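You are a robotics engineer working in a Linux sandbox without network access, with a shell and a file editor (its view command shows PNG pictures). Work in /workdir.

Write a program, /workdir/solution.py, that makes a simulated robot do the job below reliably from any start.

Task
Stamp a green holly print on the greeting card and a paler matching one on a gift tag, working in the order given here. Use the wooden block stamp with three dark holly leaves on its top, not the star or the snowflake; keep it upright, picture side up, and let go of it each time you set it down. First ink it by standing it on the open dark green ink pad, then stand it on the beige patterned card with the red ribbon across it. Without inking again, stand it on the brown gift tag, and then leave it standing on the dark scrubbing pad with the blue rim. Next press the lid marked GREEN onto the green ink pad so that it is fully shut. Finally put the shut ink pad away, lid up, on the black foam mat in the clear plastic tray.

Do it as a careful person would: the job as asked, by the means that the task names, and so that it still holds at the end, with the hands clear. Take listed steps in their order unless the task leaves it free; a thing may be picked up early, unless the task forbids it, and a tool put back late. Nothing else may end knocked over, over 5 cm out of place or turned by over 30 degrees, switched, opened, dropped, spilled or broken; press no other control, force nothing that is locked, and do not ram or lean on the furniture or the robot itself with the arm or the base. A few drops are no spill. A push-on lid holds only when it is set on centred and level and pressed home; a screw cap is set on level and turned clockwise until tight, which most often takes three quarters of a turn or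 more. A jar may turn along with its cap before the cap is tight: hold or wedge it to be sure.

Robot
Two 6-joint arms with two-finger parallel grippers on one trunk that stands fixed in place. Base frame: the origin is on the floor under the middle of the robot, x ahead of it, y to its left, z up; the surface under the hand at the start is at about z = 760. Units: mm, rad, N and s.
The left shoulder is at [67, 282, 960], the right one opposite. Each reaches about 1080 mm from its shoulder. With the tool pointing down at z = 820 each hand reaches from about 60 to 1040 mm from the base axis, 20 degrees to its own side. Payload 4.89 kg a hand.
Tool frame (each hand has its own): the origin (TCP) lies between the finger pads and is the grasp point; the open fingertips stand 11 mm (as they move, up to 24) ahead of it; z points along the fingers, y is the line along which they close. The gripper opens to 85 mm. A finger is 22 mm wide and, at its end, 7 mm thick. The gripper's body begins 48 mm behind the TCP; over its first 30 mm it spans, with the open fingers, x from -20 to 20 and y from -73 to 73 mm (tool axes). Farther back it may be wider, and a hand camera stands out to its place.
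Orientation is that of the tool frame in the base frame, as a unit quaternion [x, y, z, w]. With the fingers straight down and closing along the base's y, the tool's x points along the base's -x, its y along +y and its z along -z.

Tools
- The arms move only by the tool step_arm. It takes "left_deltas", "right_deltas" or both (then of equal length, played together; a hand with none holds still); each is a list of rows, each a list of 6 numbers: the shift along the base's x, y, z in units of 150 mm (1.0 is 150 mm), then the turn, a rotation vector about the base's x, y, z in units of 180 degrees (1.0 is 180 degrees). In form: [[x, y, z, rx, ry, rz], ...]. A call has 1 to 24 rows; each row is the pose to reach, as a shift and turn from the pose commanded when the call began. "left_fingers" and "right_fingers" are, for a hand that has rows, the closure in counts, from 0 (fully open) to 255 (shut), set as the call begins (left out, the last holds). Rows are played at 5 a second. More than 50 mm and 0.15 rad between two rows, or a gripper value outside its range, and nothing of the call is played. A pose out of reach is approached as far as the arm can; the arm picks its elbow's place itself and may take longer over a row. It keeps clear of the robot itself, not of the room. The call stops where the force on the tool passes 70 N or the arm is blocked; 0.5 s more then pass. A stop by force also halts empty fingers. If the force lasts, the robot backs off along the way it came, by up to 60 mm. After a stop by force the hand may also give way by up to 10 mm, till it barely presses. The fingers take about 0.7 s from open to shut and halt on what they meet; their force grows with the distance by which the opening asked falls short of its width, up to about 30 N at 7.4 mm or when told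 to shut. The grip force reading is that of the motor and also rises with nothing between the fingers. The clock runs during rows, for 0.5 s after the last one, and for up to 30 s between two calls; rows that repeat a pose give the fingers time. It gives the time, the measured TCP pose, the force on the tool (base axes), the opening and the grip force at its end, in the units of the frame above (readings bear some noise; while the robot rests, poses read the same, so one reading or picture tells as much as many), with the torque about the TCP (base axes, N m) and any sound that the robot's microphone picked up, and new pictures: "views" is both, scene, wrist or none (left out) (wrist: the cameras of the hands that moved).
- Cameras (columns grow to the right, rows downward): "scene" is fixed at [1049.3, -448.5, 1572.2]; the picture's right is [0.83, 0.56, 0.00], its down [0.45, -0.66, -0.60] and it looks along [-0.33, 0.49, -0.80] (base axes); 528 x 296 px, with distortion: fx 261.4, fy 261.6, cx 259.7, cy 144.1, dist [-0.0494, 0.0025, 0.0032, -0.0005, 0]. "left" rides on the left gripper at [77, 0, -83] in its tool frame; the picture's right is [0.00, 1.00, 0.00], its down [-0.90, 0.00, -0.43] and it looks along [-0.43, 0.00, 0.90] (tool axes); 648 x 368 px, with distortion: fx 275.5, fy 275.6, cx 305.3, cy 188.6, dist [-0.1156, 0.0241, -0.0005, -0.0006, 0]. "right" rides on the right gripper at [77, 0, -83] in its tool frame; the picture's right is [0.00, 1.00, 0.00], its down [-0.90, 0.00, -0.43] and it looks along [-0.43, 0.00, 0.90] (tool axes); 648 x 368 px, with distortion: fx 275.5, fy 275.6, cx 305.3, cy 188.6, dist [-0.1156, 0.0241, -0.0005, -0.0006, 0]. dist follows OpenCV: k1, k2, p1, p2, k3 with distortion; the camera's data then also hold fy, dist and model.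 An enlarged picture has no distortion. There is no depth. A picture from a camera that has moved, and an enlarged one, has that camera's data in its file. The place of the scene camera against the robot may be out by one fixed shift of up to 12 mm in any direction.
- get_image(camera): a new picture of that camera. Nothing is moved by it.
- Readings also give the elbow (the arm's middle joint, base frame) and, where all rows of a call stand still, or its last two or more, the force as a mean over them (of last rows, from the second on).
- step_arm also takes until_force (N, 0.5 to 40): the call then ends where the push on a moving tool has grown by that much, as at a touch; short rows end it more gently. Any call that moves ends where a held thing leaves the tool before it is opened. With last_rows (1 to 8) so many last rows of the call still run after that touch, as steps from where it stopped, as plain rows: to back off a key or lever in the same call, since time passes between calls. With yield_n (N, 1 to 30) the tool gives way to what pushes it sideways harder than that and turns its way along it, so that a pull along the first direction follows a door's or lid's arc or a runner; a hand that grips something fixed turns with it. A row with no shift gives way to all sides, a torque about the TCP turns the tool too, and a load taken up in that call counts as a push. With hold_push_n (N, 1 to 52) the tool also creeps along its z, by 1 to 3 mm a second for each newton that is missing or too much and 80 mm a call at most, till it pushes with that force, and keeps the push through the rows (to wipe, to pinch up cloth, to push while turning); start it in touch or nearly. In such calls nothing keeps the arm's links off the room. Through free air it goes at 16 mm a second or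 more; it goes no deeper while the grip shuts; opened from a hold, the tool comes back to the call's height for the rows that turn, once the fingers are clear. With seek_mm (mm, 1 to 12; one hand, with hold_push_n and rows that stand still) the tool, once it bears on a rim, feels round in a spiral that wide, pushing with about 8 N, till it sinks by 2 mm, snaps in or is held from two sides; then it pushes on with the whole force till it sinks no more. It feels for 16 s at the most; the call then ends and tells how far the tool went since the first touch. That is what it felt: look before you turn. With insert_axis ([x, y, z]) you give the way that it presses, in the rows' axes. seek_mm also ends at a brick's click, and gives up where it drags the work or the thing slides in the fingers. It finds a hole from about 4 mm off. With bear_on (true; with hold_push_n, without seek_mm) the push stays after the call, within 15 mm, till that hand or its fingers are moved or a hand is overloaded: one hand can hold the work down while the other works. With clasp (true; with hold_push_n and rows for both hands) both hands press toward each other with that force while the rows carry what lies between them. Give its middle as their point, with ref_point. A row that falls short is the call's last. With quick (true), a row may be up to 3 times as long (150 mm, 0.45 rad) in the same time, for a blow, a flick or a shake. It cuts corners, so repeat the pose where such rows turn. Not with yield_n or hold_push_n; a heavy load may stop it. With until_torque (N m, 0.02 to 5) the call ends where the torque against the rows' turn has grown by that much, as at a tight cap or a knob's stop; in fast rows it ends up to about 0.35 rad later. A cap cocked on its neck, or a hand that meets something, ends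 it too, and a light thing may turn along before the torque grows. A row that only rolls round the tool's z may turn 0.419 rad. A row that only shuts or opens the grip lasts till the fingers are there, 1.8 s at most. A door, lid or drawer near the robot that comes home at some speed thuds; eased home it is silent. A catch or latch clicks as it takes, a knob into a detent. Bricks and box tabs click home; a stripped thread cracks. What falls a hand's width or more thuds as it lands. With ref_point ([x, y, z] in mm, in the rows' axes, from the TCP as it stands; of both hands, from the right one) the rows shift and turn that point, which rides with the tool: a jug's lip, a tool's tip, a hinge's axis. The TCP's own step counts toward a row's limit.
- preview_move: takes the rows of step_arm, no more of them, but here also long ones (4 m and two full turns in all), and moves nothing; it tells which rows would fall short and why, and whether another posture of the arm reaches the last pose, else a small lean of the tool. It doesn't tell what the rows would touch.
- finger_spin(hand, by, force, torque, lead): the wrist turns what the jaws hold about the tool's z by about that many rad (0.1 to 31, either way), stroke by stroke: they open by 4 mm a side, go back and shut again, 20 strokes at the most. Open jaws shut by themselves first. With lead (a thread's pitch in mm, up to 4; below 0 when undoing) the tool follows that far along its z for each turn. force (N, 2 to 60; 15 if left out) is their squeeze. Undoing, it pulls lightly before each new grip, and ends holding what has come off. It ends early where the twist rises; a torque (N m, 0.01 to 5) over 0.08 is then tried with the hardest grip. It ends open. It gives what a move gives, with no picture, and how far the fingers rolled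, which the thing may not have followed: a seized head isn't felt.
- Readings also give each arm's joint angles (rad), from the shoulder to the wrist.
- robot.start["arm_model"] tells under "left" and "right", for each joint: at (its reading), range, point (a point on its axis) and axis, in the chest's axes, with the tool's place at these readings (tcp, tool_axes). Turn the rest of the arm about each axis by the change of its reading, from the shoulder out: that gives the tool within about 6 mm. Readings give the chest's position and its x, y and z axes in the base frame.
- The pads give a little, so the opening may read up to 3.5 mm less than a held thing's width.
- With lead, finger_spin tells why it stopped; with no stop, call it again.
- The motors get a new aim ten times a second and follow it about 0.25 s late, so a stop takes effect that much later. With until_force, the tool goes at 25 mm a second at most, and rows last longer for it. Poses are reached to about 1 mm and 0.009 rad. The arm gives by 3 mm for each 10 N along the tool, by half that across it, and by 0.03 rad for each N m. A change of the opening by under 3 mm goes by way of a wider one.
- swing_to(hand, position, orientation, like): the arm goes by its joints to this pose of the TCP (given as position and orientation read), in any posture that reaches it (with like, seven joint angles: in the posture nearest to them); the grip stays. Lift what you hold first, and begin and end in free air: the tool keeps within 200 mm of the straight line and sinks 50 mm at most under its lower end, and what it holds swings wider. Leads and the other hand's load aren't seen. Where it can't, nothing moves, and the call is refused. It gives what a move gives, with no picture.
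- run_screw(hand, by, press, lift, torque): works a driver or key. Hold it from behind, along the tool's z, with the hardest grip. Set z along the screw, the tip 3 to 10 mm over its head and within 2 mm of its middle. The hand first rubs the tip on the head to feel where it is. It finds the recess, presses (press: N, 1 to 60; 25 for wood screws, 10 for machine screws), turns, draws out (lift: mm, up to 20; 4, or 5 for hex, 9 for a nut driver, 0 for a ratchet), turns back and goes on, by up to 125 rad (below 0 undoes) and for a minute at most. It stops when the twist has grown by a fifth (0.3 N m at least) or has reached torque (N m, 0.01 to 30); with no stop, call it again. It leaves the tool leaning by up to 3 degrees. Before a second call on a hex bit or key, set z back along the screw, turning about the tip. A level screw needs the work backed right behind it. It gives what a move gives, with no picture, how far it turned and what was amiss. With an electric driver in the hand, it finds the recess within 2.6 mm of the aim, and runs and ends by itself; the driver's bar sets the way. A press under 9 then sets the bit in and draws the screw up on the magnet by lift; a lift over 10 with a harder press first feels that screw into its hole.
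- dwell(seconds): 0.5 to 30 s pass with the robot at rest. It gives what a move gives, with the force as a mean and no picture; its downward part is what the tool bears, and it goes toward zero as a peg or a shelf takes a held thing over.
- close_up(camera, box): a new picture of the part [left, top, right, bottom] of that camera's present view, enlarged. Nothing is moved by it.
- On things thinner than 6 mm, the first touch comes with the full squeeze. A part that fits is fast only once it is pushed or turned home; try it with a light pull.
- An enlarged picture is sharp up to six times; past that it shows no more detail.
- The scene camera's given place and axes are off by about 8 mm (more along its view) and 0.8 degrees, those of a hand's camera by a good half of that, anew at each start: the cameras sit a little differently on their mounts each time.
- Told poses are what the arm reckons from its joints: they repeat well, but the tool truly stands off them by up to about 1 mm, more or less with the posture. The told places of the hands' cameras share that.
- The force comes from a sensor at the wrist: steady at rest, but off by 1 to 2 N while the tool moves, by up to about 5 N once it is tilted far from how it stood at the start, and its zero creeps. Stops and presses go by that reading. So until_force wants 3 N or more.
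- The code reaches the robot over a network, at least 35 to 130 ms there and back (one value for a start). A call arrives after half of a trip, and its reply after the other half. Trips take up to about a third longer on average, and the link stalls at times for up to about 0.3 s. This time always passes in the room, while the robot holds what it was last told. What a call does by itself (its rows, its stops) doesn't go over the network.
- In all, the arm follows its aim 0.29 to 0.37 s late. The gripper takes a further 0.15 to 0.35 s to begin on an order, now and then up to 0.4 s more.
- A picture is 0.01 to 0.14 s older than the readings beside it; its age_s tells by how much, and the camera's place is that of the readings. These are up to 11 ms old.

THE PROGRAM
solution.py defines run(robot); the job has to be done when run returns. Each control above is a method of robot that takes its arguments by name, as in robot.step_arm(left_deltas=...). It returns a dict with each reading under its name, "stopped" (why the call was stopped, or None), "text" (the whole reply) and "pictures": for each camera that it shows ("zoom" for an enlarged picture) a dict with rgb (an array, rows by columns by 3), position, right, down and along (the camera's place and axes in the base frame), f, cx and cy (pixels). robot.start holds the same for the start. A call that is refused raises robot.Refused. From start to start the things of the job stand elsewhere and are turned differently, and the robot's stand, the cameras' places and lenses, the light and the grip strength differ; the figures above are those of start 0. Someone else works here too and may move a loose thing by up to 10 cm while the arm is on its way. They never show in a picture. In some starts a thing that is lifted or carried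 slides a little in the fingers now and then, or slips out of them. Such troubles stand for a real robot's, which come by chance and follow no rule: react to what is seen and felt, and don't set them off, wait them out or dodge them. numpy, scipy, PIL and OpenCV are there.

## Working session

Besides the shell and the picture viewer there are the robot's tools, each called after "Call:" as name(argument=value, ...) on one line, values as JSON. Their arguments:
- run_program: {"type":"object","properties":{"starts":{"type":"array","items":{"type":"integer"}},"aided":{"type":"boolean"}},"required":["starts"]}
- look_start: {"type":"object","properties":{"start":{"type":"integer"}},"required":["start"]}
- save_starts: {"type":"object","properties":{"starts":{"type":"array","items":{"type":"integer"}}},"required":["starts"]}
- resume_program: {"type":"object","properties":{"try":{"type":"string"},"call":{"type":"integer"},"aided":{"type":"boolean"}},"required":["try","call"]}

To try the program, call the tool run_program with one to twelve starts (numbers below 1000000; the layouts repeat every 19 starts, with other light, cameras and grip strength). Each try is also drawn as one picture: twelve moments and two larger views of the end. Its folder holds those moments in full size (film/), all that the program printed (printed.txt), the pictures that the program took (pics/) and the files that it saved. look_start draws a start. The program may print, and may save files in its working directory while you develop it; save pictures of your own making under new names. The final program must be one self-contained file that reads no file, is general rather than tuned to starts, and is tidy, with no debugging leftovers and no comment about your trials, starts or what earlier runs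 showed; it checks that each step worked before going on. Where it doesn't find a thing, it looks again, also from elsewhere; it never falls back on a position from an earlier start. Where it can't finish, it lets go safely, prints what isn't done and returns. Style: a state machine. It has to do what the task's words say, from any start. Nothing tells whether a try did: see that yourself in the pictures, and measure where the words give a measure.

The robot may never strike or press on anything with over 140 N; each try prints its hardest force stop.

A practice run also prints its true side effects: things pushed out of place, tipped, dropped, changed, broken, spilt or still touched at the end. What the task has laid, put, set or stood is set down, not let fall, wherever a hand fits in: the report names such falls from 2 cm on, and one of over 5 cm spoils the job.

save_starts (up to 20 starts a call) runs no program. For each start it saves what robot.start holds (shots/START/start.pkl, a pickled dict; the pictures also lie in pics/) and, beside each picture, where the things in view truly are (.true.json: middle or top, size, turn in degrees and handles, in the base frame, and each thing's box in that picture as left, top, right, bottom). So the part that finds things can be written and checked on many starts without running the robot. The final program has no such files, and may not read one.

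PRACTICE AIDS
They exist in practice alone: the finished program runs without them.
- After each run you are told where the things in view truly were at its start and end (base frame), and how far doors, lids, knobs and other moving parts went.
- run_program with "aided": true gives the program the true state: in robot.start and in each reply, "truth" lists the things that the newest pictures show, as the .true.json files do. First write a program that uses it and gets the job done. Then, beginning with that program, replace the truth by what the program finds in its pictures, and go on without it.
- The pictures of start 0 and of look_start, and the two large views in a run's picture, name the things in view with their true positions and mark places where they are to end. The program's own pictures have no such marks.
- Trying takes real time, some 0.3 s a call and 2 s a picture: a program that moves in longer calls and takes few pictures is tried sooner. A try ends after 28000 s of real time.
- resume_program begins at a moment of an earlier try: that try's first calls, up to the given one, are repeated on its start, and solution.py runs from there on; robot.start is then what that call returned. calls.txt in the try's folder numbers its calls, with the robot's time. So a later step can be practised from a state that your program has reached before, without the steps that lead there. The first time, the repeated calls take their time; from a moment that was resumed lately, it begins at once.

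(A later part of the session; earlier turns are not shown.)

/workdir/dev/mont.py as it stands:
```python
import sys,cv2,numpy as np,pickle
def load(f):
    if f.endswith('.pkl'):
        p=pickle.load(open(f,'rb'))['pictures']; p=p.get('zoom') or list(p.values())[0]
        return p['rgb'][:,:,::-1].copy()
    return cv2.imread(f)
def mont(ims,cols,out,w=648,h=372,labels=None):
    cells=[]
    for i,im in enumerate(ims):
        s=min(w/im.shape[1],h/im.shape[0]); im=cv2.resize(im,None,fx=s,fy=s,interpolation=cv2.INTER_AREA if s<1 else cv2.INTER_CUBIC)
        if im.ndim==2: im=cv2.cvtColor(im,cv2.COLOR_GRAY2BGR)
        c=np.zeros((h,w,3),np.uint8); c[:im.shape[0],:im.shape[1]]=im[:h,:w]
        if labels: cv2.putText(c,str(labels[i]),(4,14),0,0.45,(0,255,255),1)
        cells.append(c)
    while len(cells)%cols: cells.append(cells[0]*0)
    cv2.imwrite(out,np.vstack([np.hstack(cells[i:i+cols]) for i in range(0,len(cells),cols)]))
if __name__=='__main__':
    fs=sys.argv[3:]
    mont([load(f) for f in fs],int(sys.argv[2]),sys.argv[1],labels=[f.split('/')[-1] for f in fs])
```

Call:
run_program(starts=[0,1,2,3,4,5,6,7], aided=true)

```text
start 0: the program ran to its end; ended at 68 s after 59 calls; force stops 0; side effects: none; picture: runs/009_start0/film.png
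truly, at the start (base frame, mm): holly stamp middle [638.0, 332.0, 772.0], turned -83.0 degrees; green ink pad middle [955.0, 214.0, 768.0], turned -90.0 degrees; acetate card front middle [945.0, -32.0, 761.0], turned -137.0 degrees; kraft gift tag middle [755.0, 89.0, 760.0], turned -88.0 degrees; stamp scrubbing pad middle [651.0, 35.0, 767.0], turned 100.0 degrees; black foam stamping mat middle [905.0, -235.0, 770.0], turned -103.0 degrees; star stamp middle [500.0, 300.0, 772.0], turned -90.0 degrees; felt ink blender middle [632.0, 400.0, 793.0], turned -90.0 degrees; snowflake stamp middle [500.0, 400.0, 772.0], turned -90.0 degrees; white card blank middle [653.0, -335.0, 760.0], turned 1.0 degrees; eraser middle [630.0, 490.0, 766.0], turned -70.0 degrees; cream gift tag middle [635.0, -90.0, 760.0], turned 7.0 degrees; scalloped stamp block middle [480.0, -100.0, 772.0], turned -90.0 degrees; square stamp block middle [740.0, 215.0, 766.0], turned -99.0 degrees; stamping platform lid middle [780.0, 440.0, 780.0], turned to -0.2 degrees (shut 0.0, open 115.0); greeting cling stamp middle [775.0, 440.0, 775.0], turned -90.0 degrees
truly, at the end (base frame, mm): holly stamp middle [651.0, 35.0, 787.0], turned -105.0 degrees; green ink pad middle [955.0, 214.0, 768.0], turned -90.0 degrees; acetate card front middle [945.0, -32.0, 761.0], turned -137.0 degrees; kraft gift tag middle [755.0, 89.0, 760.0], turned -88.0 degrees; stamp scrubbing pad middle [651.0, 35.0, 767.0], turned 100.0 degrees; black foam stamping mat middle [905.0, -235.0, 770.0], turned -103.0 degrees; gold border sticker middle [803.0, -34.0, 761.0], turned -72.0 degrees; silver gem sticker middle [793.0, -34.0, 761.0], turned -10.0 degrees; silver gem sticker middle [798.0, -49.0,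 761.0], turned -50.0 degrees; gem sticker sheet middle [785.0, -38.0, 760.0], turned -72.0 degrees; silver gem sticker middle [784.0, -41.0, 761.0], turned 50.0 degrees; silver gem sticker middle [805.0, -63.0, 761.0], turned -90.0 degrees; silver gem sticker middle [788.0, -54.0, 761.0], turned 30.0 degrees; red pearl sticker middle [826.0, -80.0, 762.0], turned -90.0 degrees; red pearl sticker middle [804.0, -75.0, 762.0], turned -90.0 degrees; silver gem sticker middle [792.0, -67.0, 761.0], turned 10.0 degrees
truly, parts that move: stamping platform lid turns from 0 (shut) to 115 (open) degrees: -0.2 at the start, -0.2 to -0.2 on the way, -0.2 at the end
PR ((10, 1), (10, 1), (10, 1))
set 13.6 [953.  214.1 805.1] [-0.08  0.12  0.08] [0.4, -0.3, 0.5] [0.04, 0.03, 0.02] 40.0 29.2 stopped in row 5 (left hand): the force on the tool changed by as much as was asked; the commanded pose now lies on the row's line, as far along as the tool got []
press 15.0 [953.2 214.  804.9] [-0.09  0.    0.08] [-0.9, -0.1, 7.8] [0.04, 0.11, 0.02] 40.0 30.0 None []
open 17.3 [953.2 214.  805.1] [-0.08  0.12  0.08] [0.2, -0.3, 0.0] [0.04, 0.02, 0.01] 53.9 0.2 None []
set 29.3 [922.3 -10.7 792.2] [0.11 0.09 0.19] [0.9, -0.3, 0.6] [0.07, 0.09, 0.05] 40.0 29.8 stopped in row 5 (left hand): the force on the tool changed by as much as was asked; the commanded pose now lies on the row's line, as far along as the tool got []
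press 30.7 [922.3 -10.6 792.1] [-0.11  0.01  0.04] [-0.5, 0.2, 7.8] [0.05, 0.23, 0.02] 40.0 29.9 None []
open 32.8 [922.3 -10.7 792.1] [ 0.09 -0.02  0.19] [0.2, -0.6, -0.3] [0.09, 0.01, 0.06] 53.9 0.0 None []
set 44.7 [750.5  90.6 790.4] [ 0.09 -0.02  0.19] [0.9, -0.5, 0.2] [0.08, 0.09, 0.05] 40.0 29.4 stopped in row 5 (left hand): the force on the tool changed by as much as was asked; the commanded pose now lies on the row's line, as far along as the tool got []
press 46.1 [750.6  90.6 790.4] [ 0.09 -0.02  0.19] [-1.0, 0.3, 9.7] [0.09, 0.2, 0.03] 40.0 29.3 None []
open 48.4 [750.5  90.6 790.4] [ 0.09 -0.02  0.19] [0.4, -0.4, 0.1] [0.06, 0.06, 0.03] 53.9 0.0 None []
set 60.0 [650.7  35.  804.1] [-0.   -0.   -0.06] [-0.3, -0.3, 0.7] [0.03, -0.05, 0.01] 40.0 29.4 stopped in row 4 (left hand): the force on the tool changed by as much as was asked; the commanded pose now lies on the row's line, as far along as the tool got []
press 61.4 [650.8  35.  804. ] [ 0.11 -0.01 -0.06] [-0.6, 0.1, 2.8] [0.05, -0.06, 0.01] 40.0 29.3 None []
open 63.5 [650.7  35.  804.1] [-0.   -0.   -0.06] [-0.4, 0.0, 0.0] [0.0, -0.06, 0.0] 53.9 0.1 None []

start 1: the program ran to its end; ended at 73 s after 59 calls; force stops 0; side effects: none; picture: runs/009_start1/film.png
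truly, at the start (base frame, mm): holly stamp middle [572.0, 113.0, 772.0], turned 93.0 degrees; green ink pad middle [936.0, 176.0, 768.0], turned 40.0 degrees; acetate card front middle [895.0, -82.0, 761.0], turned -137.0 degrees; kraft gift tag middle [732.0, -10.0, 760.0], turned 77.0 degrees; stamp scrubbing pad middle [562.0, 11.0, 767.0], turned -178.0 degrees; black foam stamping mat middle [855.0, -285.0, 770.0], turned -103.0 degrees; felt ink blender middle [582.0, 350.0, 793.0], turned -90.0 degrees; white card blank middle [603.0, -385.0, 760.0], turned 1.0 degrees; square stamp block middle [690.0, 165.0, 766.0], turned -99.0 degrees; star stamp middle [450.0, 250.0, 772.0], turned -90.0 degrees; black fine liner middle [693.0, -498.0, 766.0], turned -177.0 degrees; red fine liner middle [730.0, -503.0, 766.0], turned -175.0 degrees; clear plastic tray middle [870.0, -288.0, 775.0], turned -104.0 degrees; snowflake stamp middle [450.0, 350.0, 772.0], turned -90.0 degrees; pearl sticker sheet middle [749.0, -158.0, 760.0], turned -100.0 degrees; stamp cleaner pump middle [710.0, -625.0, 897.0], slid to -0.0 (shut 0.0, open 6.0)
truly, at the end (base frame, mm): holly stamp middle [562.0, 12.0, 787.0], turned 75.0 degrees; green ink pad middle [936.0, 177.0, 768.0], turned 40.0 degrees; acetate card front middle [896.0, -81.0, 761.0], turned -137.0 degrees; kraft gift tag middle [732.0, -9.0, 760.0], turned 77.0 degrees; stamp scrubbing pad middle [562.0, 11.0, 767.0], turned -178.0 degrees; black foam stamping mat middle [855.0, -285.0, 770.0], turned -103.0 degrees; gold border sticker middle [753.0, -84.0, 761.0], turned -72.0 degrees; silver gem sticker middle [743.0, -84.0, 761.0], turned -10.0 degrees; silver gem sticker middle [748.0, -99.0, 761.0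], turned -50.0 degrees; gem sticker sheet middle [735.0, -88.0, 760.0], turned -72.0 degrees; silver gem sticker middle [734.0, -90.0, 761.0], turned 50.0 degrees; silver gem sticker middle [755.0, -113.0, 761.0], turned -90.0 degrees; silver gem sticker middle [738.0, -104.0, 761.0], turned 30.0 degrees; red pearl sticker middle [776.0, -130.0, 762.0], turned -90.0 degrees; red pearl sticker middle [754.0, -125.0, 762.0], turned -90.0 degrees; silver gem sticker middle [742.0, -117.0, 761.0], turned 10.0 degrees
truly, parts that move: stamp cleaner pump slides from 0 (shut) to 6 (open) mm: -0 at the start, -0 to -0 on the way, -0 at the end; stamping platform lid turns from 0 (shut) to 115 (open) degrees: -0.2 at the start, -0.2 to -0.2 on the way, -0.2 at the end
PR ((25, 1), (10, 1), (10, 1))
set 13.9 [934.  176.4 805.8] [ 0.02 -0.12  0.09] [-0.4, -0.6, 0.3] [0.05, -0.08, 0.03] 40.0 22.0 stopped in row 4 (left hand): the force on the tool changed by as much as was asked; the commanded pose now lies on the row's line, as far along as the tool got []
press 15.8 [935.  176.2 802.6] [-0.12 -0.57  0.09] [-2.4, 0.3, 16.6] [0.02, -0.12, 0.01] 40.0 21.4 None []
open 18.0 [933.6 176.1 805.6] [ 0.03 -0.01  0.09] [-0.5, 0.5, 0.0] [-0.08, -0.09, -0.03] 54.0 0.0 None []
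set 30.9 [872.3 -59.9 791.7] [-0.07  0.12 -0.08] [-0.9, -0.5, 0.4] [0.01, -0.18, 0.03] 40.0 21.9 stopped in row 5 (left hand): the force on the tool changed by as much as was asked; the commanded pose now lies on the row's line, as far along as the tool got []
press 32.5 [872.3 -59.9 791.6] [-0.22 -0.1  -0.11] [-3.0, 1.0, 8.0] [0.01, -0.16, 0.01] 40.0 22.1 None []
open 34.7 [872.3 -59.9 791.7] [-0.07  0.12 -0.08] [-0.8, -0.5, -0.6] [0.03, -0.16, 0.03] 54.0 0.0 None []
set 47.3 [727.9  -7.9 791. ] [-0.07  0.12 -0.08] [-0.6, -0.4, 0.2] [0.03, -0.13, 0.01] 40.0 21.5 stopped in row 5 (left hand): the force on the tool changed by as much as was asked; the commanded pose now lies on the row's line, as far along as the tool got []
press 48.8 [728.1  -7.9 791. ] [-0.13 -0.1   0.04] [-2.2, 0.6, 8.6] [0.07, -0.08, 0.0] 40.0 21.4 None []
open 51.1 [727.3  -8.5 791.1] [-0.07  0.12 -0.08] [-0.7, 0.1, -0.7] [-0.03, -0.15, -0.01] 54.0 0.0 None []
set 63.2 [561.4  11.1 809.2] [ 0.21 -0.14 -0.06] [-0.1, -0.2, 1.8] [-0.01, -0.04, 0.0] 40.0 21.5 stopped in row 3 (left hand): the force on the tool changed by as much as was asked; the commanded pose now lies on the row's line, as far along as the tool got []
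press 64.7 [561.5  11.1 809.1] [ 0.08 -0.24 -0.06] [-0.7, 0.5, 4.7] [-0.05, -0.04, 0.0] 40.0 21.9 None []
open 67.2 [561.5  11.  809.2] [ 0.21 -0.14 -0.06] [0.0, 0.2, 0.2] [-0.04, -0.01, 0.0] 54.0 0.0 None []

start 2: the program ran to its end; ended at 77 s after 59 calls; force stops 0; side effects: none; picture: runs/009_start2/film.png
truly, at the start (base frame, mm): holly stamp middle [742.0, 306.0, 772.0], turned 120.0 degrees; green ink pad middle [897.0, 201.0, 768.0], turned 89.0 degrees; acetate card front middle [845.0, -32.0, 761.0], turned -137.0 degrees; kraft gift tag middle [516.0, 201.0, 760.0], turned -82.0 degrees; stamp scrubbing pad middle [594.0, 92.0, 767.0], turned 8.0 degrees; black foam stamping mat middle [805.0, -235.0, 770.0], turned -103.0 degrees; felt ink blender middle [532.0, 400.0, 793.0], turned -90.0 degrees; snowflake stamp middle [400.0, 400.0, 772.0], turned -90.0 degrees; star stamp middle [400.0, 300.0, 772.0], turned -90.0 degrees; eraser middle [530.0, 490.0, 766.0], turned -70.0 degrees; cream gift tag middle [535.0, -90.0, 760.0], turned 7.0 degrees; stamping platform lid middle [680.0, 440.0, 780.0], turned to -0.2 degrees (shut 0.0, open 115.0); greeting cling stamp middle [675.0, 440.0, 775.0], turned -90.0 degrees; pearl sticker sheet middle [699.0, -108.0, 760.0], turned -100.0 degrees; square stamp block middle [640.0, 215.0, 766.0], turned -99.0 degrees; stamping platform middle [680.0, 440.0, 772.0], turned -90.0 degrees
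truly, at the end (base frame, mm): holly stamp middle [594.0, 92.0, 787.0], turned 75.0 degrees; green ink pad middle [896.0, 201.0, 768.0], turned 89.0 degrees; acetate card front middle [845.0, -32.0, 761.0], turned -137.0 degrees; kraft gift tag middle [516.0, 200.0, 760.0], turned -82.0 degrees; stamp scrubbing pad middle [594.0, 92.0, 767.0], turned 8.0 degrees; black foam stamping mat middle [805.0, -235.0, 770.0], turned -103.0 degrees; gold border sticker middle [703.0, -34.0, 761.0], turned -72.0 degrees; silver gem sticker middle [693.0, -34.0, 761.0], turned -10.0 degrees; silver gem sticker middle [698.0, -49.0, 761.0], turned -50.0 degrees; gem sticker sheet middle [685.0, -38.0, 760.0], turned -72.0 degrees; silver gem sticker middle [684.0, -41.0, 761.0], turned 50.0 degrees; silver gem sticker middle [705.0, -63.0, 761.0], turned -90.0 degrees; silver gem sticker middle [688.0, -54.0, 761.0], turned 30.0 degrees; red pearl sticker middle [726.0, -80.0, 762.0], turned -90.0 degrees; red pearl sticker middle [704.0, -75.0, 762.0], turned -90.0 degrees; silver gem sticker middle [692.0, -67.0, 761.0], turned 10.0 degrees
truly, parts that move: stamping platform lid turns from 0 (shut) to 115 (open) degrees: -0.2 at the start, -0.2 to -0.2 on the way, -0.2 at the end
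PR ((25, 4), (10, 1), (10, 1))
set 13.6 [895.6 201.2 805.1] [ 0.06 -0.01 -0.25] [-0.8, 0.0, 0.8] [0.0, -0.16, 0.0] 40.1 32.2 stopped in row 5 (left hand): the force on the tool changed by as much as was asked; the commanded pose now lies on the row's line, as far along as the tool got []
press 18.5 [896.5 200.8 804.6] [ 0.01 -0.58 -0.13] [-1.3, -0.2, 21.5] [0.07, -0.09, 0.01] 40.1 32.8 None []
open 20.7 [894.8 201.4 805.3] [ 0.06 -0.01 -0.25] [-0.8, 0.3, -0.2] [-0.04, -0.13, -0.01] 54.0 0.1 None []
set 33.2 [822.8 -10.7 792.5] [ 0.05 -0.24  0.2 ] [-0.6, 0.2, 1.7] [-0.02, -0.03, 0.0] 40.1 32.6 stopped in row 5 (left hand): the force on the tool changed by as much as was asked; the commanded pose now lies on the row's line, as far along as the tool got []
press 34.8 [822.8 -10.7 792.5] [ 0.05 -0.24  0.2 ] [-1.9, 1.0, 9.6] [0.03, 0.13, 0.01] 40.1 32.6 None []
open 37.0 [822.8 -10.7 792.5] [ 0.05 -0.24  0.2 ] [-0.4, 0.5, 1.0] [-0.05, -0.02, -0.01] 54.0 0.2 None []
set 50.5 [511.3 202.4 790.8] [ 0.05 -0.24  0.2 ] [-0.8, 0.4, 2.1] [-0.04, -0.07, 0.01] 40.1 32.6 stopped in row 5 (left hand): the force on the tool changed by as much as was asked; the commanded pose now lies on the row's line, as far along as the tool got []
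press 52.0 [511.3 202.4 790.8] [ 0.05 -0.24  0.2 ] [-2.2, 1.3, 14.0] [-0.09, 0.07, -0.01] 40.1 32.3 None []
open 54.2 [511.3 202.4 790.8] [ 0.05 -0.24  0.2 ] [-0.8, 0.8, 0.9] [-0.1, -0.09, -0.01] 54.0 0.1 None []
set 66.7 [594.3  91.7 803.9] [-0.13 -0.1  -0.06] [0.0, -0.3, 1.2] [0.02, 0.0, 0.02] 40.1 32.5 stopped in row 5 (left hand): the force on the tool changed by as much as was asked; the commanded pose now lies on the row's line, as far along as the tool got []
press 68.2 [594.3  91.7 803.8] [-0.13 -0.1  -0.06] [-0.7, 0.1, 3.4] [0.01, -0.06, 0.01] 40.1 32.8 None []
open 71.0 [594.1  92.3 803.7] [-0.11  0.01 -0.06] [-0.4, -0.5, 0.8] [0.08, -0.04, 0.02] 54.0 0.2 None []

start 3: the program ran to its end; ended at 75 s after 59 calls; force stops 0; side effects: none; picture: runs/009_start3/film.png
truly, at the start (base frame, mm): holly stamp middle [731.0, 241.0, 772.0], turned 7.0 degrees; green ink pad middle [913.0, 200.0, 768.0], turned -13.0 degrees; acetate card front middle [895.0, -82.0, 761.0], turned -137.0 degrees; kraft gift tag middle [725.0, 49.0, 760.0], turned 134.0 degrees; stamp scrubbing pad middle [561.0, 22.0, 767.0], turned -172.0 degrees; black foam stamping mat middle [855.0, -285.0, 770.0], turned -103.0 degrees; cream gift tag middle [585.0, -140.0, 760.0], turned 7.0 degrees; felt ink blender middle [582.0, 350.0, 793.0], turned -90.0 degrees; pearl sticker sheet middle [749.0, -158.0, 760.0], turned -100.0 degrees; gem sticker sheet middle [735.0, -88.0, 760.0], turned -72.0 degrees; gold border sticker middle [753.0, -84.0, 761.0], turned -72.0 degrees; scalloped stamp block middle [430.0, -150.0, 772.0], turned -90.0 degrees; snowflake stamp middle [450.0, 350.0, 772.0], turned -90.0 degrees; eraser middle [580.0, 440.0, 766.0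], turned -70.0 degrees; star stamp middle [450.0, 250.0, 772.0], turned -90.0 degrees; stamping platform lid middle [730.0, 390.0, 780.0], turned to -0.2 degrees (shut 0.0, open 115.0)
truly, at the end (base frame, mm): holly stamp middle [561.0, 22.0, 787.0], turned -15.0 degrees; green ink pad middle [912.0, 199.0, 768.0], turned -13.0 degrees; acetate card front middle [895.0, -82.0, 761.0], turned -137.0 degrees; kraft gift tag middle [725.0, 49.0, 760.0], turned 134.0 degrees; stamp scrubbing pad middle [561.0, 22.0, 767.0], turned -172.0 degrees; black foam stamping mat middle [855.0, -285.0, 770.0], turned -103.0 degrees; gold border sticker middle [753.0, -84.0, 761.0], turned -72.0 degrees; silver gem sticker middle [743.0, -84.0, 761.0], turned -10.0 degrees; silver gem sticker middle [748.0, -99.0, 761.0], turned -50.0 degrees; gem sticker sheet middle [735.0, -88.0, 760.0], turned -72.0 degrees; silver gem sticker middle [734.0, -91.0, 761.0], turned 50.0 degrees; silver gem sticker middle [755.0, -113.0, 761.0], turned -90.0 degrees; silver gem sticker middle [738.0, -104.0, 761.0], turned 30.0 degrees; red pearl sticker middle [776.0, -130.0, 762.0], turned -90.0 degrees; red pearl sticker middle [754.0, -125.0, 762.0], turned -90.0 degrees; silver gem sticker middle [742.0, -117.0, 761.0], turned 10.0 degrees
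truly, parts that move: stamping platform lid turns from 0 (shut) to 115 (open) degrees: -0.2 at the start, -0.2 to -0.2 on the way, -0.2 at the end
PR ((25, 1), (10, 1), (25, 3))
set 13.6 [910.7 200.1 805. ] [ 0.26 -0.02  0.11] [-0.2, 0.4, 1.4] [-0.04, 0.03, -0.02] 39.9 29.1 stopped in row 5 (left hand): the force on the tool changed by as much as was asked; the commanded pose now lies on the row's line, as far along as the tool got []
press 15.5 [911.9 200.  803.6] [ 0.11 -0.7  -0.01] [-2.4, 0.5, 20.1] [-0.04, -0.03, -0.04] 39.9 29.0 None []
open 17.7 [910.9 199.9 804.5] [ 0.26 -0.02  0.11] [-0.3, 0.0, 0.0] [-0.01, -0.05, 0.01] 53.9 0.1 None []
set 30.2 [872.6 -60.8 796.6] [ 0.05  0.1  -0.06] [-0.1, -0.1, 0.9] [0.02, 0.0, 0.03] 39.9 29.1 stopped in row 3 (left hand): the force on the tool changed by as much as was asked; the commanded pose now lies on the row's line, as far along as the tool got []
press 31.7 [872.6 -60.8 796.6] [ 0.03 -0.01 -0.05] [-1.3, 0.6, 8.2] [0.05, 0.14, 0.02] 39.9 28.6 None []
open 33.9 [872.6 -60.8 796.6] [ 0.05  0.1  -0.06] [-0.1, 0.1, 0.1] [0.0, -0.02, 0.01] 53.9 0.0 None []
set 46.8 [720.8  50.4 790.9] [ 0.   -0.    0.06] [-0.1, -0.1, 0.4] [0.0, -0.02, 0.0] 39.9 28.4 stopped in row 6 (left hand): the force on the tool changed by as much as was asked; the commanded pose now lies on the row's line, as far along as the tool got []
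press 50.7 [721.1  50.2 788.8] [-0.21 -0.7  -0.09] [-3.4, 2.1, 20.6] [-0.04, -0.01, -0.02] 39.9 28.4 None []
open 53.0 [721.1  50.1 790.4] [ 0.16  0.08 -0.03] [0.4, -0.2, -0.1] [0.01, 0.04, 0.0] 53.9 0.0 None []
set 65.5 [561.3  22.6 803.6] [-0.   -0.    0.07] [-0.3, -0.3, 1.5] [0.01, -0.07, 0.01] 39.9 29.0 stopped in row 4 (left hand): the force on the tool changed by as much as was asked; the commanded pose now lies on the row's line, as far along as the tool got []
press 67.0 [561.3  22.6 803.6] [-0.   -0.    0.07] [-0.7, 0.0, 3.2] [0.04, -0.08, 0.01] 39.9 28.5 None []
open 69.2 [561.3  22.6 803.6] [-0.   -0.    0.07] [-0.3, -0.4, 0.9] [0.05, -0.05, 0.0] 53.9 0.0 None []

start 4: the program ran to its end; ended at 75 s after 59 calls; force stops 0; side effects: none; picture: runs/009_start4/film.png
truly, at the start (base frame, mm): holly stamp middle [838.0, 318.0, 772.0], turned 0.0 degrees; green ink pad middle [920.0, 220.0, 768.0], turned -90.0 degrees; acetate card front middle [895.0, -32.0, 761.0], turned -137.0 degrees; kraft gift tag middle [636.0, 120.0, 760.0], turned -104.0 degrees; stamp scrubbing pad middle [563.0, 7.0, 767.0], turned 179.0 degrees; black foam stamping mat middle [855.0, -235.0, 770.0], turned -103.0 degrees; felt ink blender middle [582.0, 400.0, 793.0], turned -90.0 degrees; cream gift tag middle [585.0, -90.0, 760.0], turned 7.0 degrees; star stamp middle [450.0, 300.0, 772.0], turned -90.0 degrees; snowflake stamp middle [450.0, 400.0, 772.0], turned -90.0 degrees; scalloped stamp block middle [430.0, -100.0, 772.0], turned -90.0 degrees; white card blank middle [603.0, -335.0, 760.0], turned 1.0 degrees; pearl sticker sheet middle [749.0, -108.0, 760.0], turned -100.0 degrees; eraser middle [580.0, 490.0, 766.0], turned -70.0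 degrees; gem sticker sheet middle [735.0, -38.0, 760.0], turned -72.0 degrees; gold border sticker middle [753.0, -34.0, 761.0], turned -72.0 degrees
truly, at the end (base frame, mm): holly stamp middle [564.0, 7.0, 787.0], turned -15.0 degrees; green ink pad middle [920.0, 220.0, 768.0], turned -90.0 degrees; acetate card front middle [895.0, -32.0, 761.0], turned -137.0 degrees; kraft gift tag middle [636.0, 120.0, 760.0], turned -104.0 degrees; stamp scrubbing pad middle [563.0, 7.0, 767.0], turned 179.0 degrees; black foam stamping mat middle [855.0, -235.0, 770.0], turned -103.0 degrees; gold border sticker middle [753.0, -34.0, 761.0], turned -72.0 degrees; silver gem sticker middle [743.0, -34.0, 761.0], turned -10.0 degrees; silver gem sticker middle [748.0, -49.0, 761.0], turned -50.0 degrees; gem sticker sheet middle [735.0, -38.0, 760.0], turned -72.0 degrees; silver gem sticker middle [734.0, -40.0, 761.0], turned 50.0 degrees; silver gem sticker middle [755.0, -63.0, 761.0], turned -90.0 degrees; silver gem sticker middle [738.0, -54.0, 761.0], turned 30.0 degrees; red pearl sticker middle [776.0, -80.0, 762.0], turned -90.0 degrees; silver gem sticker middle [742.0, -67.0, 761.0], turned 10.0 degrees; red pearl sticker middle [774.0, -90.0, 762.0], turned -90.0 degrees
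truly, parts that move: stamping platform lid turns from 0 (shut) to 115 (open) degrees: -0.2 at the start, -0.2 to -0.2 on the way, -0.2 at the end
PR ((25, 1), (25, 1), (25, 1))
set 13.5 [917.4 220.3 805.7] [ 0.03 -0.01  0.09] [-1.3, 0.6, 1.0] [-0.08, -0.18, -0.01] 40.0 29.6 stopped in row 5 (left hand): the force on the tool changed by as much as was asked; the commanded pose now lies on the row's line, as far along as the tool got []
press 15.4 [918.2 220.3 805.3] [ 0.   -0.46  0.1 ] [-4.9, 0.8, 20.6] [-0.01, -0.1, 0.01] 40.0 29.9 None []
open 17.7 [917.5 220.4 805.7] [ 0.02 -0.12  0.09] [-1.2, 0.6, 0.1] [-0.08, -0.15, 0.0] 54.0 0.0 None []
set 30.8 [871.9 -11.  792. ] [0.02 0.22 0.16] [-1.5, 0.8, 1.3] [-0.14, -0.14, 0.0] 40.0 30.4 stopped in row 5 (left hand): the force on the tool changed by as much as was asked; the commanded pose now lies on the row's line, as far along as the tool got []
press 32.8 [871.8 -11.  791.8] [-0.19 -0.34  0.14] [-6.9, 3.9, 21.1] [-0.18, -0.08, -0.02] 40.0 29.8 None []
open 35.1 [872. -11. 792.] [-0.11  0.13  0.14] [-1.1, 1.0, 0.5] [-0.13, -0.1, -0.01] 54.0 0.1 None []
set 48.7 [631.3 121.7 791. ] [-0.11  0.13  0.14] [-1.2, 1.3, 0.9] [-0.17, -0.13, -0.03] 40.0 30.1 stopped in row 5 (left hand): the force on the tool changed by as much as was asked; the commanded pose now lies on the row's line, as far along as the tool got []
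press 50.6 [631.5 121.5 789.6] [-0.27 -0.66  0.26] [-5.7, 3.2, 25.2] [-0.22, -0.22, -0.05] 40.0 30.0 None []
open 52.9 [631.7 121.6 791.3] [-0.11  0.13  0.14] [-1.4, 1.0, 0.2] [-0.15, -0.14, -0.02] 54.0 0.1 None []
set 65.8 [562.8   6.9 803.9] [-0.23  0.03 -0.06] [-0.2, -0.6, 0.1] [0.09, -0.04, 0.01] 40.0 29.4 stopped in row 5 (left hand): the force on the tool changed by as much as was asked; the commanded pose now lies on the row's line, as far along as the tool got []
press 67.3 [562.8   6.9 803.9] [-0.23  0.03 -0.06] [-0.6, -0.8, 2.3] [0.15, -0.02, 0.01] 40.0 29.8 None []
open 69.6 [562.7   6.9 803.9] [-0.23  0.03 -0.06] [-0.7, -0.9, -0.2] [0.12, -0.1, 0.02] 54.0 0.0 None []

start 5: the program ran to its end; ended at 86 s after 59 calls; force stops 0; side effects: none; picture: runs/009_start5/film.png
truly, at the start (base frame, mm): holly stamp middle [641.0, 241.0, 772.0], turned 107.0 degrees; green ink pad middle [916.0, 194.0, 768.0], turned -53.0 degrees; acetate card front middle [895.0, -82.0, 761.0], turned -137.0 degrees; kraft gift tag middle [573.0, 147.0, 760.0], turned 19.0 degrees; stamp scrubbing pad middle [569.0, -11.0, 767.0], turned -74.0 degrees; black foam stamping mat middle [855.0, -285.0, 770.0], turned -103.0 degrees; stamping platform lid middle [730.0, 390.0, 780.0], turned to -0.2 degrees (shut 0.0, open 115.0); greeting cling stamp middle [725.0, 390.0, 775.0], turned -90.0 degrees; stamping platform middle [730.0, 390.0, 772.0], turned -90.0 degrees; felt ink blender middle [582.0, 350.0, 793.0], turned -90.0 degrees; square stamp block middle [690.0, 165.0, 766.0], turned -99.0 degrees; embossing machine crank middle [775.0, 556.0, 906.0], turned to 0.0 degrees (shut 0.0, open 360.0); green ink pad lid middle [800.0, 160.0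, 766.0], turned -90.0 degrees; scalloped stamp block middle [430.0, -150.0, 772.0], turned -90.0 degrees; eraser middle [580.0, 440.0, 766.0], turned -70.0 degrees; cream gift tag middle [585.0, -140.0, 760.0], turned 7.0 degrees
truly, at the end (base frame, mm): holly stamp middle [569.0, -11.0, 787.0], turned 75.0 degrees; green ink pad middle [916.0, 193.0, 768.0], turned -53.0 degrees; acetate card front middle [895.0, -81.0, 761.0], turned -137.0 degrees; kraft gift tag middle [573.0, 147.0, 760.0], turned 19.0 degrees; stamp scrubbing pad middle [569.0, -11.0, 767.0], turned -74.0 degrees; black foam stamping mat middle [855.0, -285.0, 770.0], turned -103.0 degrees; gold border sticker middle [753.0, -84.0, 761.0], turned -72.0 degrees; silver gem sticker middle [743.0, -84.0, 761.0], turned -10.0 degrees; silver gem sticker middle [748.0, -99.0, 761.0], turned -50.0 degrees; gem sticker sheet middle [735.0, -88.0, 760.0], turned -72.0 degrees; silver gem sticker middle [734.0, -90.0, 761.0], turned 50.0 degrees; silver gem sticker middle [755.0, -113.0, 761.0], turned -90.0 degrees; silver gem sticker middle [738.0, -104.0, 761.0], turned 30.0 degrees; red pearl sticker middle [776.0, -130.0, 762.0], turned -90.0 degrees; silver gem sticker middle [742.0, -117.0, 761.0], turned 10.0 degrees; red pearl sticker middle [774.0, -140.0, 762.0], turned -90.0 degrees
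truly, parts that move: stamping platform lid turns from 0 (shut) to 115 (open) degrees: -0.2 at the start, -0.2 to -0.2 on the way, -0.2 at the end; embossing machine crank turns from 0 (shut) to 360 (open) degrees: 0 at the start, 0 to 0 on the way, 0 at the end
PR ((25, 1), (10, 4), (10, 4))
set 14.3 [913.8 194.5 800.9] [ 0.15 -0.01 -0.01] [0.1, -0.6, 0.7] [0.09, -0.04, 0.02] 0.0 26.7 stopped in row 6 (left hand): the force on the tool changed by as much as was asked; the commanded pose now lies on the row's line, as far along as the tool got []
press 16.3 [913.7 194.4 800.8] [ 0.03 -0.12 -0.02] [-5.4, 0.7, 21.9] [0.12, 0.24, 0.02] 0.0 26.6 None []
open 19.1 [913.6 194.4 801.2] [ 0.15 -0.01 -0.01] [-0.4, -0.7, 0.3] [0.1, -0.07, 0.0] 54.0 0.0 None []
set 34.3 [872.4 -60.4 791.9] [ 0.11 -0.16 -0.05] [-0.1, -1.6, 0.8] [0.18, -0.1, 0.09] 39.9 36.3 stopped in row 5 (left hand): the force on the tool changed by as much as was asked; the commanded pose now lies on the row's line, as far along as the tool got []
press 38.9 [872.4 -60.3 791.8] [ 0.   -0.14 -0.07] [-1.1, -0.7, 7.8] [0.14, 0.09, 0.05] 39.9 36.7 None []
open 41.2 [872.4 -60.3 791.8] [ 0.   -0.14 -0.07] [0.2, -1.5, 0.1] [0.21, -0.01, 0.07] 53.7 0.1 None []
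set 55.5 [568.5 148.7 790.5] [ 0.   -0.    0.06] [0.2, -1.5, 1.6] [0.18, -0.04, 0.04] 39.9 37.0 stopped in row 5 (left hand): the force on the tool changed by as much as was asked; the commanded pose now lies on the row's line, as far along as the tool got []
press 60.1 [568.4 148.7 790.5] [-0.11 -0.12 -0.09] [-2.3, -0.8, 12.5] [0.27, 0.13, 0.06] 39.9 36.8 None []
open 62.7 [568.4 148.7 790.5] [ 0.01 -0.12 -0.05] [-0.4, -1.4, -0.1] [0.18, -0.09, 0.05] 53.7 0.1 None []
set 75.6 [568.4 -10.7 809.2] [ 0.11 -0.01 -0.06] [0.2, -0.7, 1.1] [0.04, -0.08, 0.01] 39.9 36.8 stopped in row 3 (left hand): the force on the tool changed by as much as was asked; the commanded pose now lies on the row's line, as far along as the tool got []
press 77.2 [568.5 -10.8 809.1] [ 0.1  -0.13 -0.06] [-1.3, 0.0, 4.4] [0.05, -0.16, 0.01] 39.9 36.4 None []
open 79.7 [568.5 -10.8 809.2] [ 0.11 -0.01 -0.06] [-0.6, 0.0, 0.0] [0.01, -0.11, -0.01] 53.7 0.1 None []

start 6: the program ran to its end; ended at 70 s after 59 calls; force stops 0; side effects: none; picture: runs/009_start6/film.png
truly, at the start (base frame, mm): holly stamp middle [794.0, 319.0, 772.0], turned 42.0 degrees; green ink pad middle [943.0, 233.0, 768.0], turned -29.0 degrees; acetate card front middle [895.0, -32.0, 761.0], turned -137.0 degrees; kraft gift tag middle [720.0, 80.0, 760.0], turned 0.0 degrees; stamp scrubbing pad middle [641.0, 53.0, 767.0], turned 96.0 degrees; black foam stamping mat middle [855.0, -235.0, 770.0], turned -103.0 degrees; cream gift tag middle [585.0, -90.0, 760.0], turned 7.0 degrees; scalloped stamp block middle [430.0, -100.0, 772.0], turned -90.0 degrees; felt ink blender middle [582.0, 400.0, 793.0], turned -90.0 degrees; pearl sticker sheet middle [749.0, -108.0, 760.0], turned -100.0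 degrees; gem sticker sheet middle [735.0, -38.0, 760.0], turned -72.0 degrees; star stamp middle [450.0, 300.0, 772.0], turned -90.0 degrees; gold border sticker middle [753.0, -34.0, 761.0], turned -72.0 degrees; white card blank middle [603.0, -335.0, 760.0], turned 1.0 degrees; snowflake stamp middle [450.0, 400.0, 772.0], turned -90.0 degrees; square stamp block middle [690.0, 215.0, 766.0], turned -99.0 degrees
truly, at the end (base frame, mm): holly stamp middle [641.0, 53.0, 787.0], turned 75.0 degrees; green ink pad middle [943.0, 233.0, 768.0], turned -29.0 degrees; acetate card front middle [894.0, -33.0, 761.0], turned -137.0 degrees; kraft gift tag middle [720.0, 79.0, 760.0], turned 0.0 degrees; stamp scrubbing pad middle [641.0, 53.0, 767.0], turned 96.0 degrees; black foam stamping mat middle [855.0, -235.0, 770.0], turned -103.0 degrees; gold border sticker middle [753.0, -34.0, 761.0], turned -72.0 degrees; silver gem sticker middle [743.0, -34.0, 761.0], turned -10.0 degrees; silver gem sticker middle [748.0, -49.0, 761.0], turned -50.0 degrees; gem sticker sheet middle [735.0, -38.0, 760.0], turned -72.0 degrees; silver gem sticker middle [733.0, -40.0, 761.0], turned 50.0 degrees; silver gem sticker middle [754.0, -63.0, 761.0], turned -90.0 degrees; silver gem sticker middle [738.0, -54.0, 761.0], turned 30.0 degrees; red pearl sticker middle [776.0, -80.0, 762.0], turned -90.0 degrees; red pearl sticker middle [754.0, -75.0, 762.0], turned -90.0 degrees; silver gem sticker middle [742.0, -67.0, 761.0], turned 10.0 degrees
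truly, parts that move: stamping platform lid turns from 0 (shut) to 115 (open) degrees: -0.2 at the start, -0.2 to -0.2 on the way, -0.2 at the end
PR ((25, 1), (5, 1), (20, 1))
set 13.1 [940.9 233.5 805.1] [ 0.07  0.11 -0.25] [0.5, -1.2, 1.6] [0.16, 0.04, 0.03] 39.9 28.6 stopped in row 5 (left hand): the force on the tool changed by as much as was asked; the commanded pose now lies on the row's line, as far along as the tool got []
press 14.9 [941.6 233.6 804.3] [ 0.04 -0.35 -0.25] [-2.7, -0.3, 20.9] [0.1, 0.14, 0.03] 39.9 29.1 None []
open 17.1 [940.8 233.7 804.9] [ 0.06  0.11 -0.13] [0.3, -1.0, 0.2] [0.13, 0.06, 0.02] 54.0 0.1 None []
set 29.6 [872.8 -10.4 792.6] [-0.08  0.01 -0.07] [0.9, -0.5, 2.0] [0.07, 0.12, 0.0] 39.9 28.2 stopped in row 5 (left hand): the force on the tool changed by as much as was asked; the commanded pose now lies on the row's line, as far along as the tool got []
press 31.1 [872.8 -10.3 792.5] [-0.22  0.03  0.02] [-0.7, -0.1, 6.1] [0.05, 0.11, 0.02] 39.9 29.1 None []
open 33.5 [872.5 -10.3 792.6] [-0.08  0.01 -0.07] [0.8, -0.1, 1.0] [0.03, 0.12, -0.02] 54.0 0.0 None []
set 46.0 [716.   81.7 790.9] [-0.08  0.01 -0.07] [0.6, -0.9, 1.2] [0.14, 0.08, 0.01] 39.9 28.4 stopped in row 5 (left hand): the force on the tool changed by as much as was asked; the commanded pose now lies on the row's line, as far along as the tool got []
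press 47.7 [715.9  81.7 790.7] [-0.19 -0.45  0.03] [-3.5, 1.3, 19.7] [0.08, 0.15, 0.0] 39.9 29.2 None []
open 49.9 [716.   81.7 790.8] [-0.08  0.01 -0.07] [0.7, -0.9, 0.7] [0.14, 0.11, 0.02] 54.0 0.1 None []
set 61.5 [640.9  53.3 803.3] [-0.13 -0.1  -0.06] [0.2, 0.2, 0.4] [-0.05, 0.05, 0.01] 39.9 28.3 stopped in row 5 (left hand): the force on the tool changed by as much as was asked; the commanded pose now lies on the row's line, as far along as the tool got []
press 63.0 [640.9  53.3 803.3] [-0.24 -0.08 -0.06] [0.2, -0.1, 2.4] [-0.04, 0.08, 0.01] 39.9 28.1 None []
open 65.3 [640.9  53.3 803.3] [-0.13 -0.1  -0.06] [-0.1, 0.1, 0.3] [-0.03, 0.0, 0.01] 54.0 0.0 None []

start 7: the program ran to its end; ended at 79 s after 59 calls; force stops 0; side effects: none; picture: runs/009_start7/film.png
truly, at the start (base frame, mm): holly stamp middle [522.0, 203.0, 772.0], turned 6.0 degrees; green ink pad middle [893.0, 166.0, 768.0], turned -2.0 degrees; acetate card front middle [845.0, -82.0, 761.0], turned -137.0 degrees; kraft gift tag middle [670.0, 30.0, 760.0], turned 0.0 degrees; stamp scrubbing pad middle [553.0, -6.0, 767.0], turned -156.0 degrees; black foam stamping mat middle [805.0, -285.0, 770.0], turned -103.0 degrees; cream gift tag middle [535.0, -140.0, 760.0], turned 7.0 degrees; scalloped stamp block middle [380.0, -150.0, 772.0], turned -90.0 degrees; felt ink blender middle [532.0, 350.0, 793.0], turned -90.0 degrees; pearl sticker sheet middle [699.0, -158.0, 760.0], turned -100.0 degrees; star stamp middle [400.0, 250.0, 772.0], turned -90.0 degrees; gem sticker sheet middle [685.0, -88.0, 760.0], turned -72.0 degrees; gold border sticker middle [703.0, -84.0, 761.0], turned -72.0 degrees; square stamp block middle [640.0, 165.0, 766.0],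 turned -99.0 degrees; snowflake stamp middle [400.0, 350.0, 772.0], turned -90.0 degrees; white card blank middle [553.0, -385.0, 760.0], turned 1.0 degrees
truly, at the end (base frame, mm): holly stamp middle [554.0, -5.0, 787.0], turned -15.0 degrees; green ink pad middle [892.0, 166.0, 768.0], turned -2.0 degrees; acetate card front middle [845.0, -82.0, 761.0], turned -137.0 degrees; kraft gift tag middle [670.0, 31.0, 760.0], turned 0.0 degrees; stamp scrubbing pad middle [553.0, -6.0, 767.0], turned -156.0 degrees; black foam stamping mat middle [805.0, -285.0, 770.0], turned -103.0 degrees; gold border sticker middle [703.0, -84.0, 761.0], turned -72.0 degrees; silver gem sticker middle [693.0, -84.0, 761.0], turned -10.0 degrees; silver gem sticker middle [698.0, -91.0, 761.0], turned -30.0 degrees; silver gem sticker middle [698.0, -99.0, 761.0], turned -50.0 degrees; gem sticker sheet middle [685.0, -88.0, 760.0], turned -72.0 degrees; silver gem sticker middle [684.0, -91.0, 761.0], turned 50.0 degrees; silver gem sticker middle [705.0, -113.0, 761.0], turned -90.0 degrees; silver gem sticker middle [688.0, -104.0, 761.0], turned 30.0 degrees; red pearl sticker middle [726.0, -130.0, 762.0], turned -90.0 degrees; red pearl sticker middle [715.0, -128.0, 762.0], turned -90.0 degrees
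truly, parts that move: stamping platform lid turns from 0 (shut) to 115 (open) degrees: -0.2 at the start, -0.2 to -0.2 on the way, -0.2 at the end
PR ((40, 3), (15, 1), (25, 2))
set 13.6 [890.7 166.9 805.1] [-0.1  0.   0.2] [0.2, -0.5, 1.5] [0.06, 0.04, 0.03] 40.0 26.2 stopped in row 5 (left hand): the force on the tool changed by as much as was asked; the commanded pose now lies on the row's line, as far along as the tool got []
press 17.8 [892.1 166.6 799.7] [-0.13 -0.8   0.09] [-2.7, 0.8, 24.9] [0.02, 0.01, 0.03] 40.0 26.3 None []
open 20.1 [890.9 166.3 805.1] [-0.1  0.   0.2] [-0.2, -0.5, -0.1] [0.07, -0.04, 0.01] 53.9 0.0 None []
set 33.5 [822.4 -60.7 792.3] [ 0.1  -0.13  0.08] [0.4, -1.0, 0.6] [0.14, 0.06, 0.08] 40.0 25.5 stopped in row 5 (left hand): the force on the tool changed by as much as was asked; the commanded pose now lies on the row's line, as far along as the tool got []
press 35.3 [822.3 -60.7 792.1] [-0.06 -0.47 -0.06] [-2.6, 0.8, 13.3] [0.16, 0.04, 0.04] 40.0 25.8 None []
open 37.7 [822.4 -60.7 792.2] [ 0.07 -0.27  0.07] [-0.1, -1.2, 0.6] [0.18, 0.03, 0.08] 53.9 0.2 None []
set 50.9 [665.6  32.  790.8] [ 0.07 -0.27  0.07] [0.0, -1.4, 0.3] [0.17, 0.0, 0.11] 40.0 26.3 stopped in row 6 (left hand): the force on the tool changed by as much as was asked; the commanded pose now lies on the row's line, as far along as the tool got []
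press 53.9 [666.   31.8 786.5] [-0.25 -0.92 -0.08] [-2.1, 0.6, 17.5] [0.09, -0.07, 0.05] 40.0 25.7 None []
open 56.2 [665.5  32.  790.3] [ 0.07 -0.27  0.07] [-0.2, -1.3, -0.3] [0.17, -0.03, 0.09] 53.9 0.1 None []
set 69.1 [553.1  -5.3 804.1] [-0.08  0.24  0.05] [0.1, -0.4, 1.4] [0.06, -0.04, 0.0] 40.0 26.0 stopped in row 5 (left hand): the force on the tool changed by as much as was asked; the commanded pose now lies on the row's line, as far along as the tool got []
press 70.6 [553.1  -5.3 804. ] [0.01 0.11 0.05] [-0.2, 0.3, 3.1] [-0.02, -0.08, 0.01] 40.0 25.5 None []
open 73.0 [553.1  -5.3 804.1] [-0.08  0.24  0.05] [-0.3, -0.3, 1.0] [0.04, -0.05, 0.0] 53.9 0.0 None []
```

```bash
cd /workdir; F=""; for R in $(ls -d runs/009*); do echo $R; grep "^press\|^PR\|Error\|held" $R/printed.txt | sed 's/stopped in row.*got//' | cut -c1-200; F="$F $R/cardprint.pkl $R/tagprint.pkl"; done;  python3 - $F <<'EOF'
import sys; sys.path.insert(0,'dev')
from mont import *
mont([load(f) for f in sys.argv[1:]],4,'view/m.png',480,276,labels=[f[9:] for f in sys.argv[1:]])
EOF
```

```text
runs/009_start0
PR ((10, 1), (10, 1), (10, 1))
press 15.0 [953.2 214.  804.9] [-0.09  0.    0.08] [-0.9, -0.1, 7.8] [0.04, 0.11, 0.02] 40.0 30.0 None []
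press 30.7 [922.3 -10.6 792.1] [-0.11  0.01  0.04] [-0.5, 0.2, 7.8] [0.05, 0.23, 0.02] 40.0 29.9 None []
press 46.1 [750.6  90.6 790.4] [ 0.09 -0.02  0.19] [-1.0, 0.3, 9.7] [0.09, 0.2, 0.03] 40.0 29.3 None []
press 61.4 [650.8  35.  804. ] [ 0.11 -0.01 -0.06] [-0.6, 0.1, 2.8] [0.05, -0.06, 0.01] 40.0 29.3 None []
runs/009_start1
PR ((25, 1), (10, 1), (10, 1))
press 15.8 [935.  176.2 802.6] [-0.12 -0.57  0.09] [-2.4, 0.3, 16.6] [0.02, -0.12, 0.01] 40.0 21.4 None []
press 32.5 [872.3 -59.9 791.6] [-0.22 -0.1  -0.11] [-3.0, 1.0, 8.0] [0.01, -0.16, 0.01] 40.0 22.1 None []
press 48.8 [728.1  -7.9 791. ] [-0.13 -0.1   0.04] [-2.2, 0.6, 8.6] [0.07, -0.08, 0.0] 40.0 21.4 None []
press 64.7 [561.5  11.1 809.1] [ 0.08 -0.24 -0.06] [-0.7, 0.5, 4.7] [-0.05, -0.04, 0.0] 40.0 21.9 None []
runs/009_start2
PR ((25, 4), (10, 1), (10, 1))
press 18.5 [896.5 200.8 804.6] [ 0.01 -0.58 -0.13] [-1.3, -0.2, 21.5] [0.07, -0.09, 0.01] 40.1 32.8 None []
press 34.8 [822.8 -10.7 792.5] [ 0.05 -0.24  0.2 ] [-1.9, 1.0, 9.6] [0.03, 0.13, 0.01] 40.1 32.6 None []
press 52.0 [511.3 202.4 790.8] [ 0.05 -0.24  0.2 ] [-2.2, 1.3, 14.0] [-0.09, 0.07, -0.01] 40.1 32.3 None []
press 68.2 [594.3  91.7 803.8] [-0.13 -0.1  -0.06] [-0.7, 0.1, 3.4] [0.01, -0.06, 0.01] 40.1 32.8 None []
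runs/009_start3
PR ((25, 1), (10, 1), (25, 3))
press 15.5 [911.9 200.  803.6] [ 0.11 -0.7  -0.01] [-2.4, 0.5, 20.1] [-0.04, -0.03, -0.04] 39.9 29.0 None []
press 31.7 [872.6 -60.8 796.6] [ 0.03 -0.01 -0.05] [-1.3, 0.6, 8.2] [0.05, 0.14, 0.02] 39.9 28.6 None []
press 50.7 [721.1  50.2 788.8] [-0.21 -0.7  -0.09] [-3.4, 2.1, 20.6] [-0.04, -0.01, -0.02] 39.9 28.4 None []
press 67.0 [561.3  22.6 803.6] [-0.   -0.    0.07] [-0.7, 0.0, 3.2] [0.04, -0.08, 0.01] 39.9 28.5 None []
runs/009_start4
PR ((25, 1), (25, 1), (25, 1))
press 15.4 [918.2 220.3 805.3] [ 0.   -0.46  0.1 ] [-4.9, 0.8, 20.6] [-0.01, -0.1, 0.01] 40.0 29.9 None []
press 32.8 [871.8 -11.  791.8] [-0.19 -0.34  0.14] [-6.9, 3.9, 21.1] [-0.18, -0.08, -0.02] 40.0 29.8 None []
press 50.6 [631.5 121.5 789.6] [-0.27 -0.66  0.26] [-5.7, 3.2, 25.2] [-0.22, -0.22, -0.05] 40.0 30.0 None []
press 67.3 [562.8   6.9 803.9] [-0.23  0.03 -0.06] [-0.6, -0.8, 2.3] [0.15, -0.02, 0.01] 40.0 29.8 None []
runs/009_start5
PR ((25, 1), (10, 4), (10, 4))
press 16.3 [913.7 194.4 800.8] [ 0.03 -0.12 -0.02] [-5.4, 0.7, 21.9] [0.12, 0.24, 0.02] 0.0 26.6 None []
press 38.9 [872.4 -60.3 791.8] [ 0.   -0.14 -0.07] [-1.1, -0.7, 7.8] [0.14, 0.09, 0.05] 39.9 36.7 None []
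press 60.1 [568.4 148.7 790.5] [-0.11 -0.12 -0.09] [-2.3, -0.8, 12.5] [0.27, 0.13, 0.06] 39.9 36.8 None []
press 77.2 [568.5 -10.8 809.1] [ 0.1  -0.13 -0.06] [-1.3, 0.0, 4.4] [0.05, -0.16, 0.01] 39.9 36.4 None []
runs/009_start6
PR ((25, 1), (5, 1), (20, 1))
press 14.9 [941.6 233.6 804.3] [ 0.04 -0.35 -0.25] [-2.7, -0.3, 20.9] [0.1, 0.14, 0.03] 39.9 29.1 None []
press 31.1 [872.8 -10.3 792.5] [-0.22  0.03  0.02] [-0.7, -0.1, 6.1] [0.05, 0.11, 0.02] 39.9 29.1 None []
press 47.7 [715.9  81.7 790.7] [-0.19 -0.45  0.03] [-3.5, 1.3, 19.7] [0.08, 0.15, 0.0] 39.9 29.2 None []
press 63.0 [640.9  53.3 803.3] [-0.24 -0.08 -0.06] [0.2, -0.1, 2.4] [-0.04, 0.08, 0.01] 39.9 28.1 None []
runs/009_start7
PR ((40, 3), (15, 1), (25, 2))
press 17.8 [892.1 166.6 799.7] [-0.13 -0.8   0.09] [-2.7, 0.8, 24.9] [0.02, 0.01, 0.03] 40.0 26.3 None []
press 35.3 [822.3 -60.7 792.1] [-0.06 -0.47 -0.06] [-2.6, 0.8, 13.3] [0.16, 0.04, 0.04] 40.0 25.8 None []
press 53.9 [666.   31.8 786.5] [-0.25 -0.92 -0.08] [-2.1, 0.6, 17.5] [0.09, -0.07, 0.05] 40.0 25.7 None []
press 70.6 [553.1  -5.3 804. ] [0.01 0.11 0.05] [-0.2, 0.3, 3.1] [-0.02, -0.08, 0.01] 40.0 25.5 None []
```

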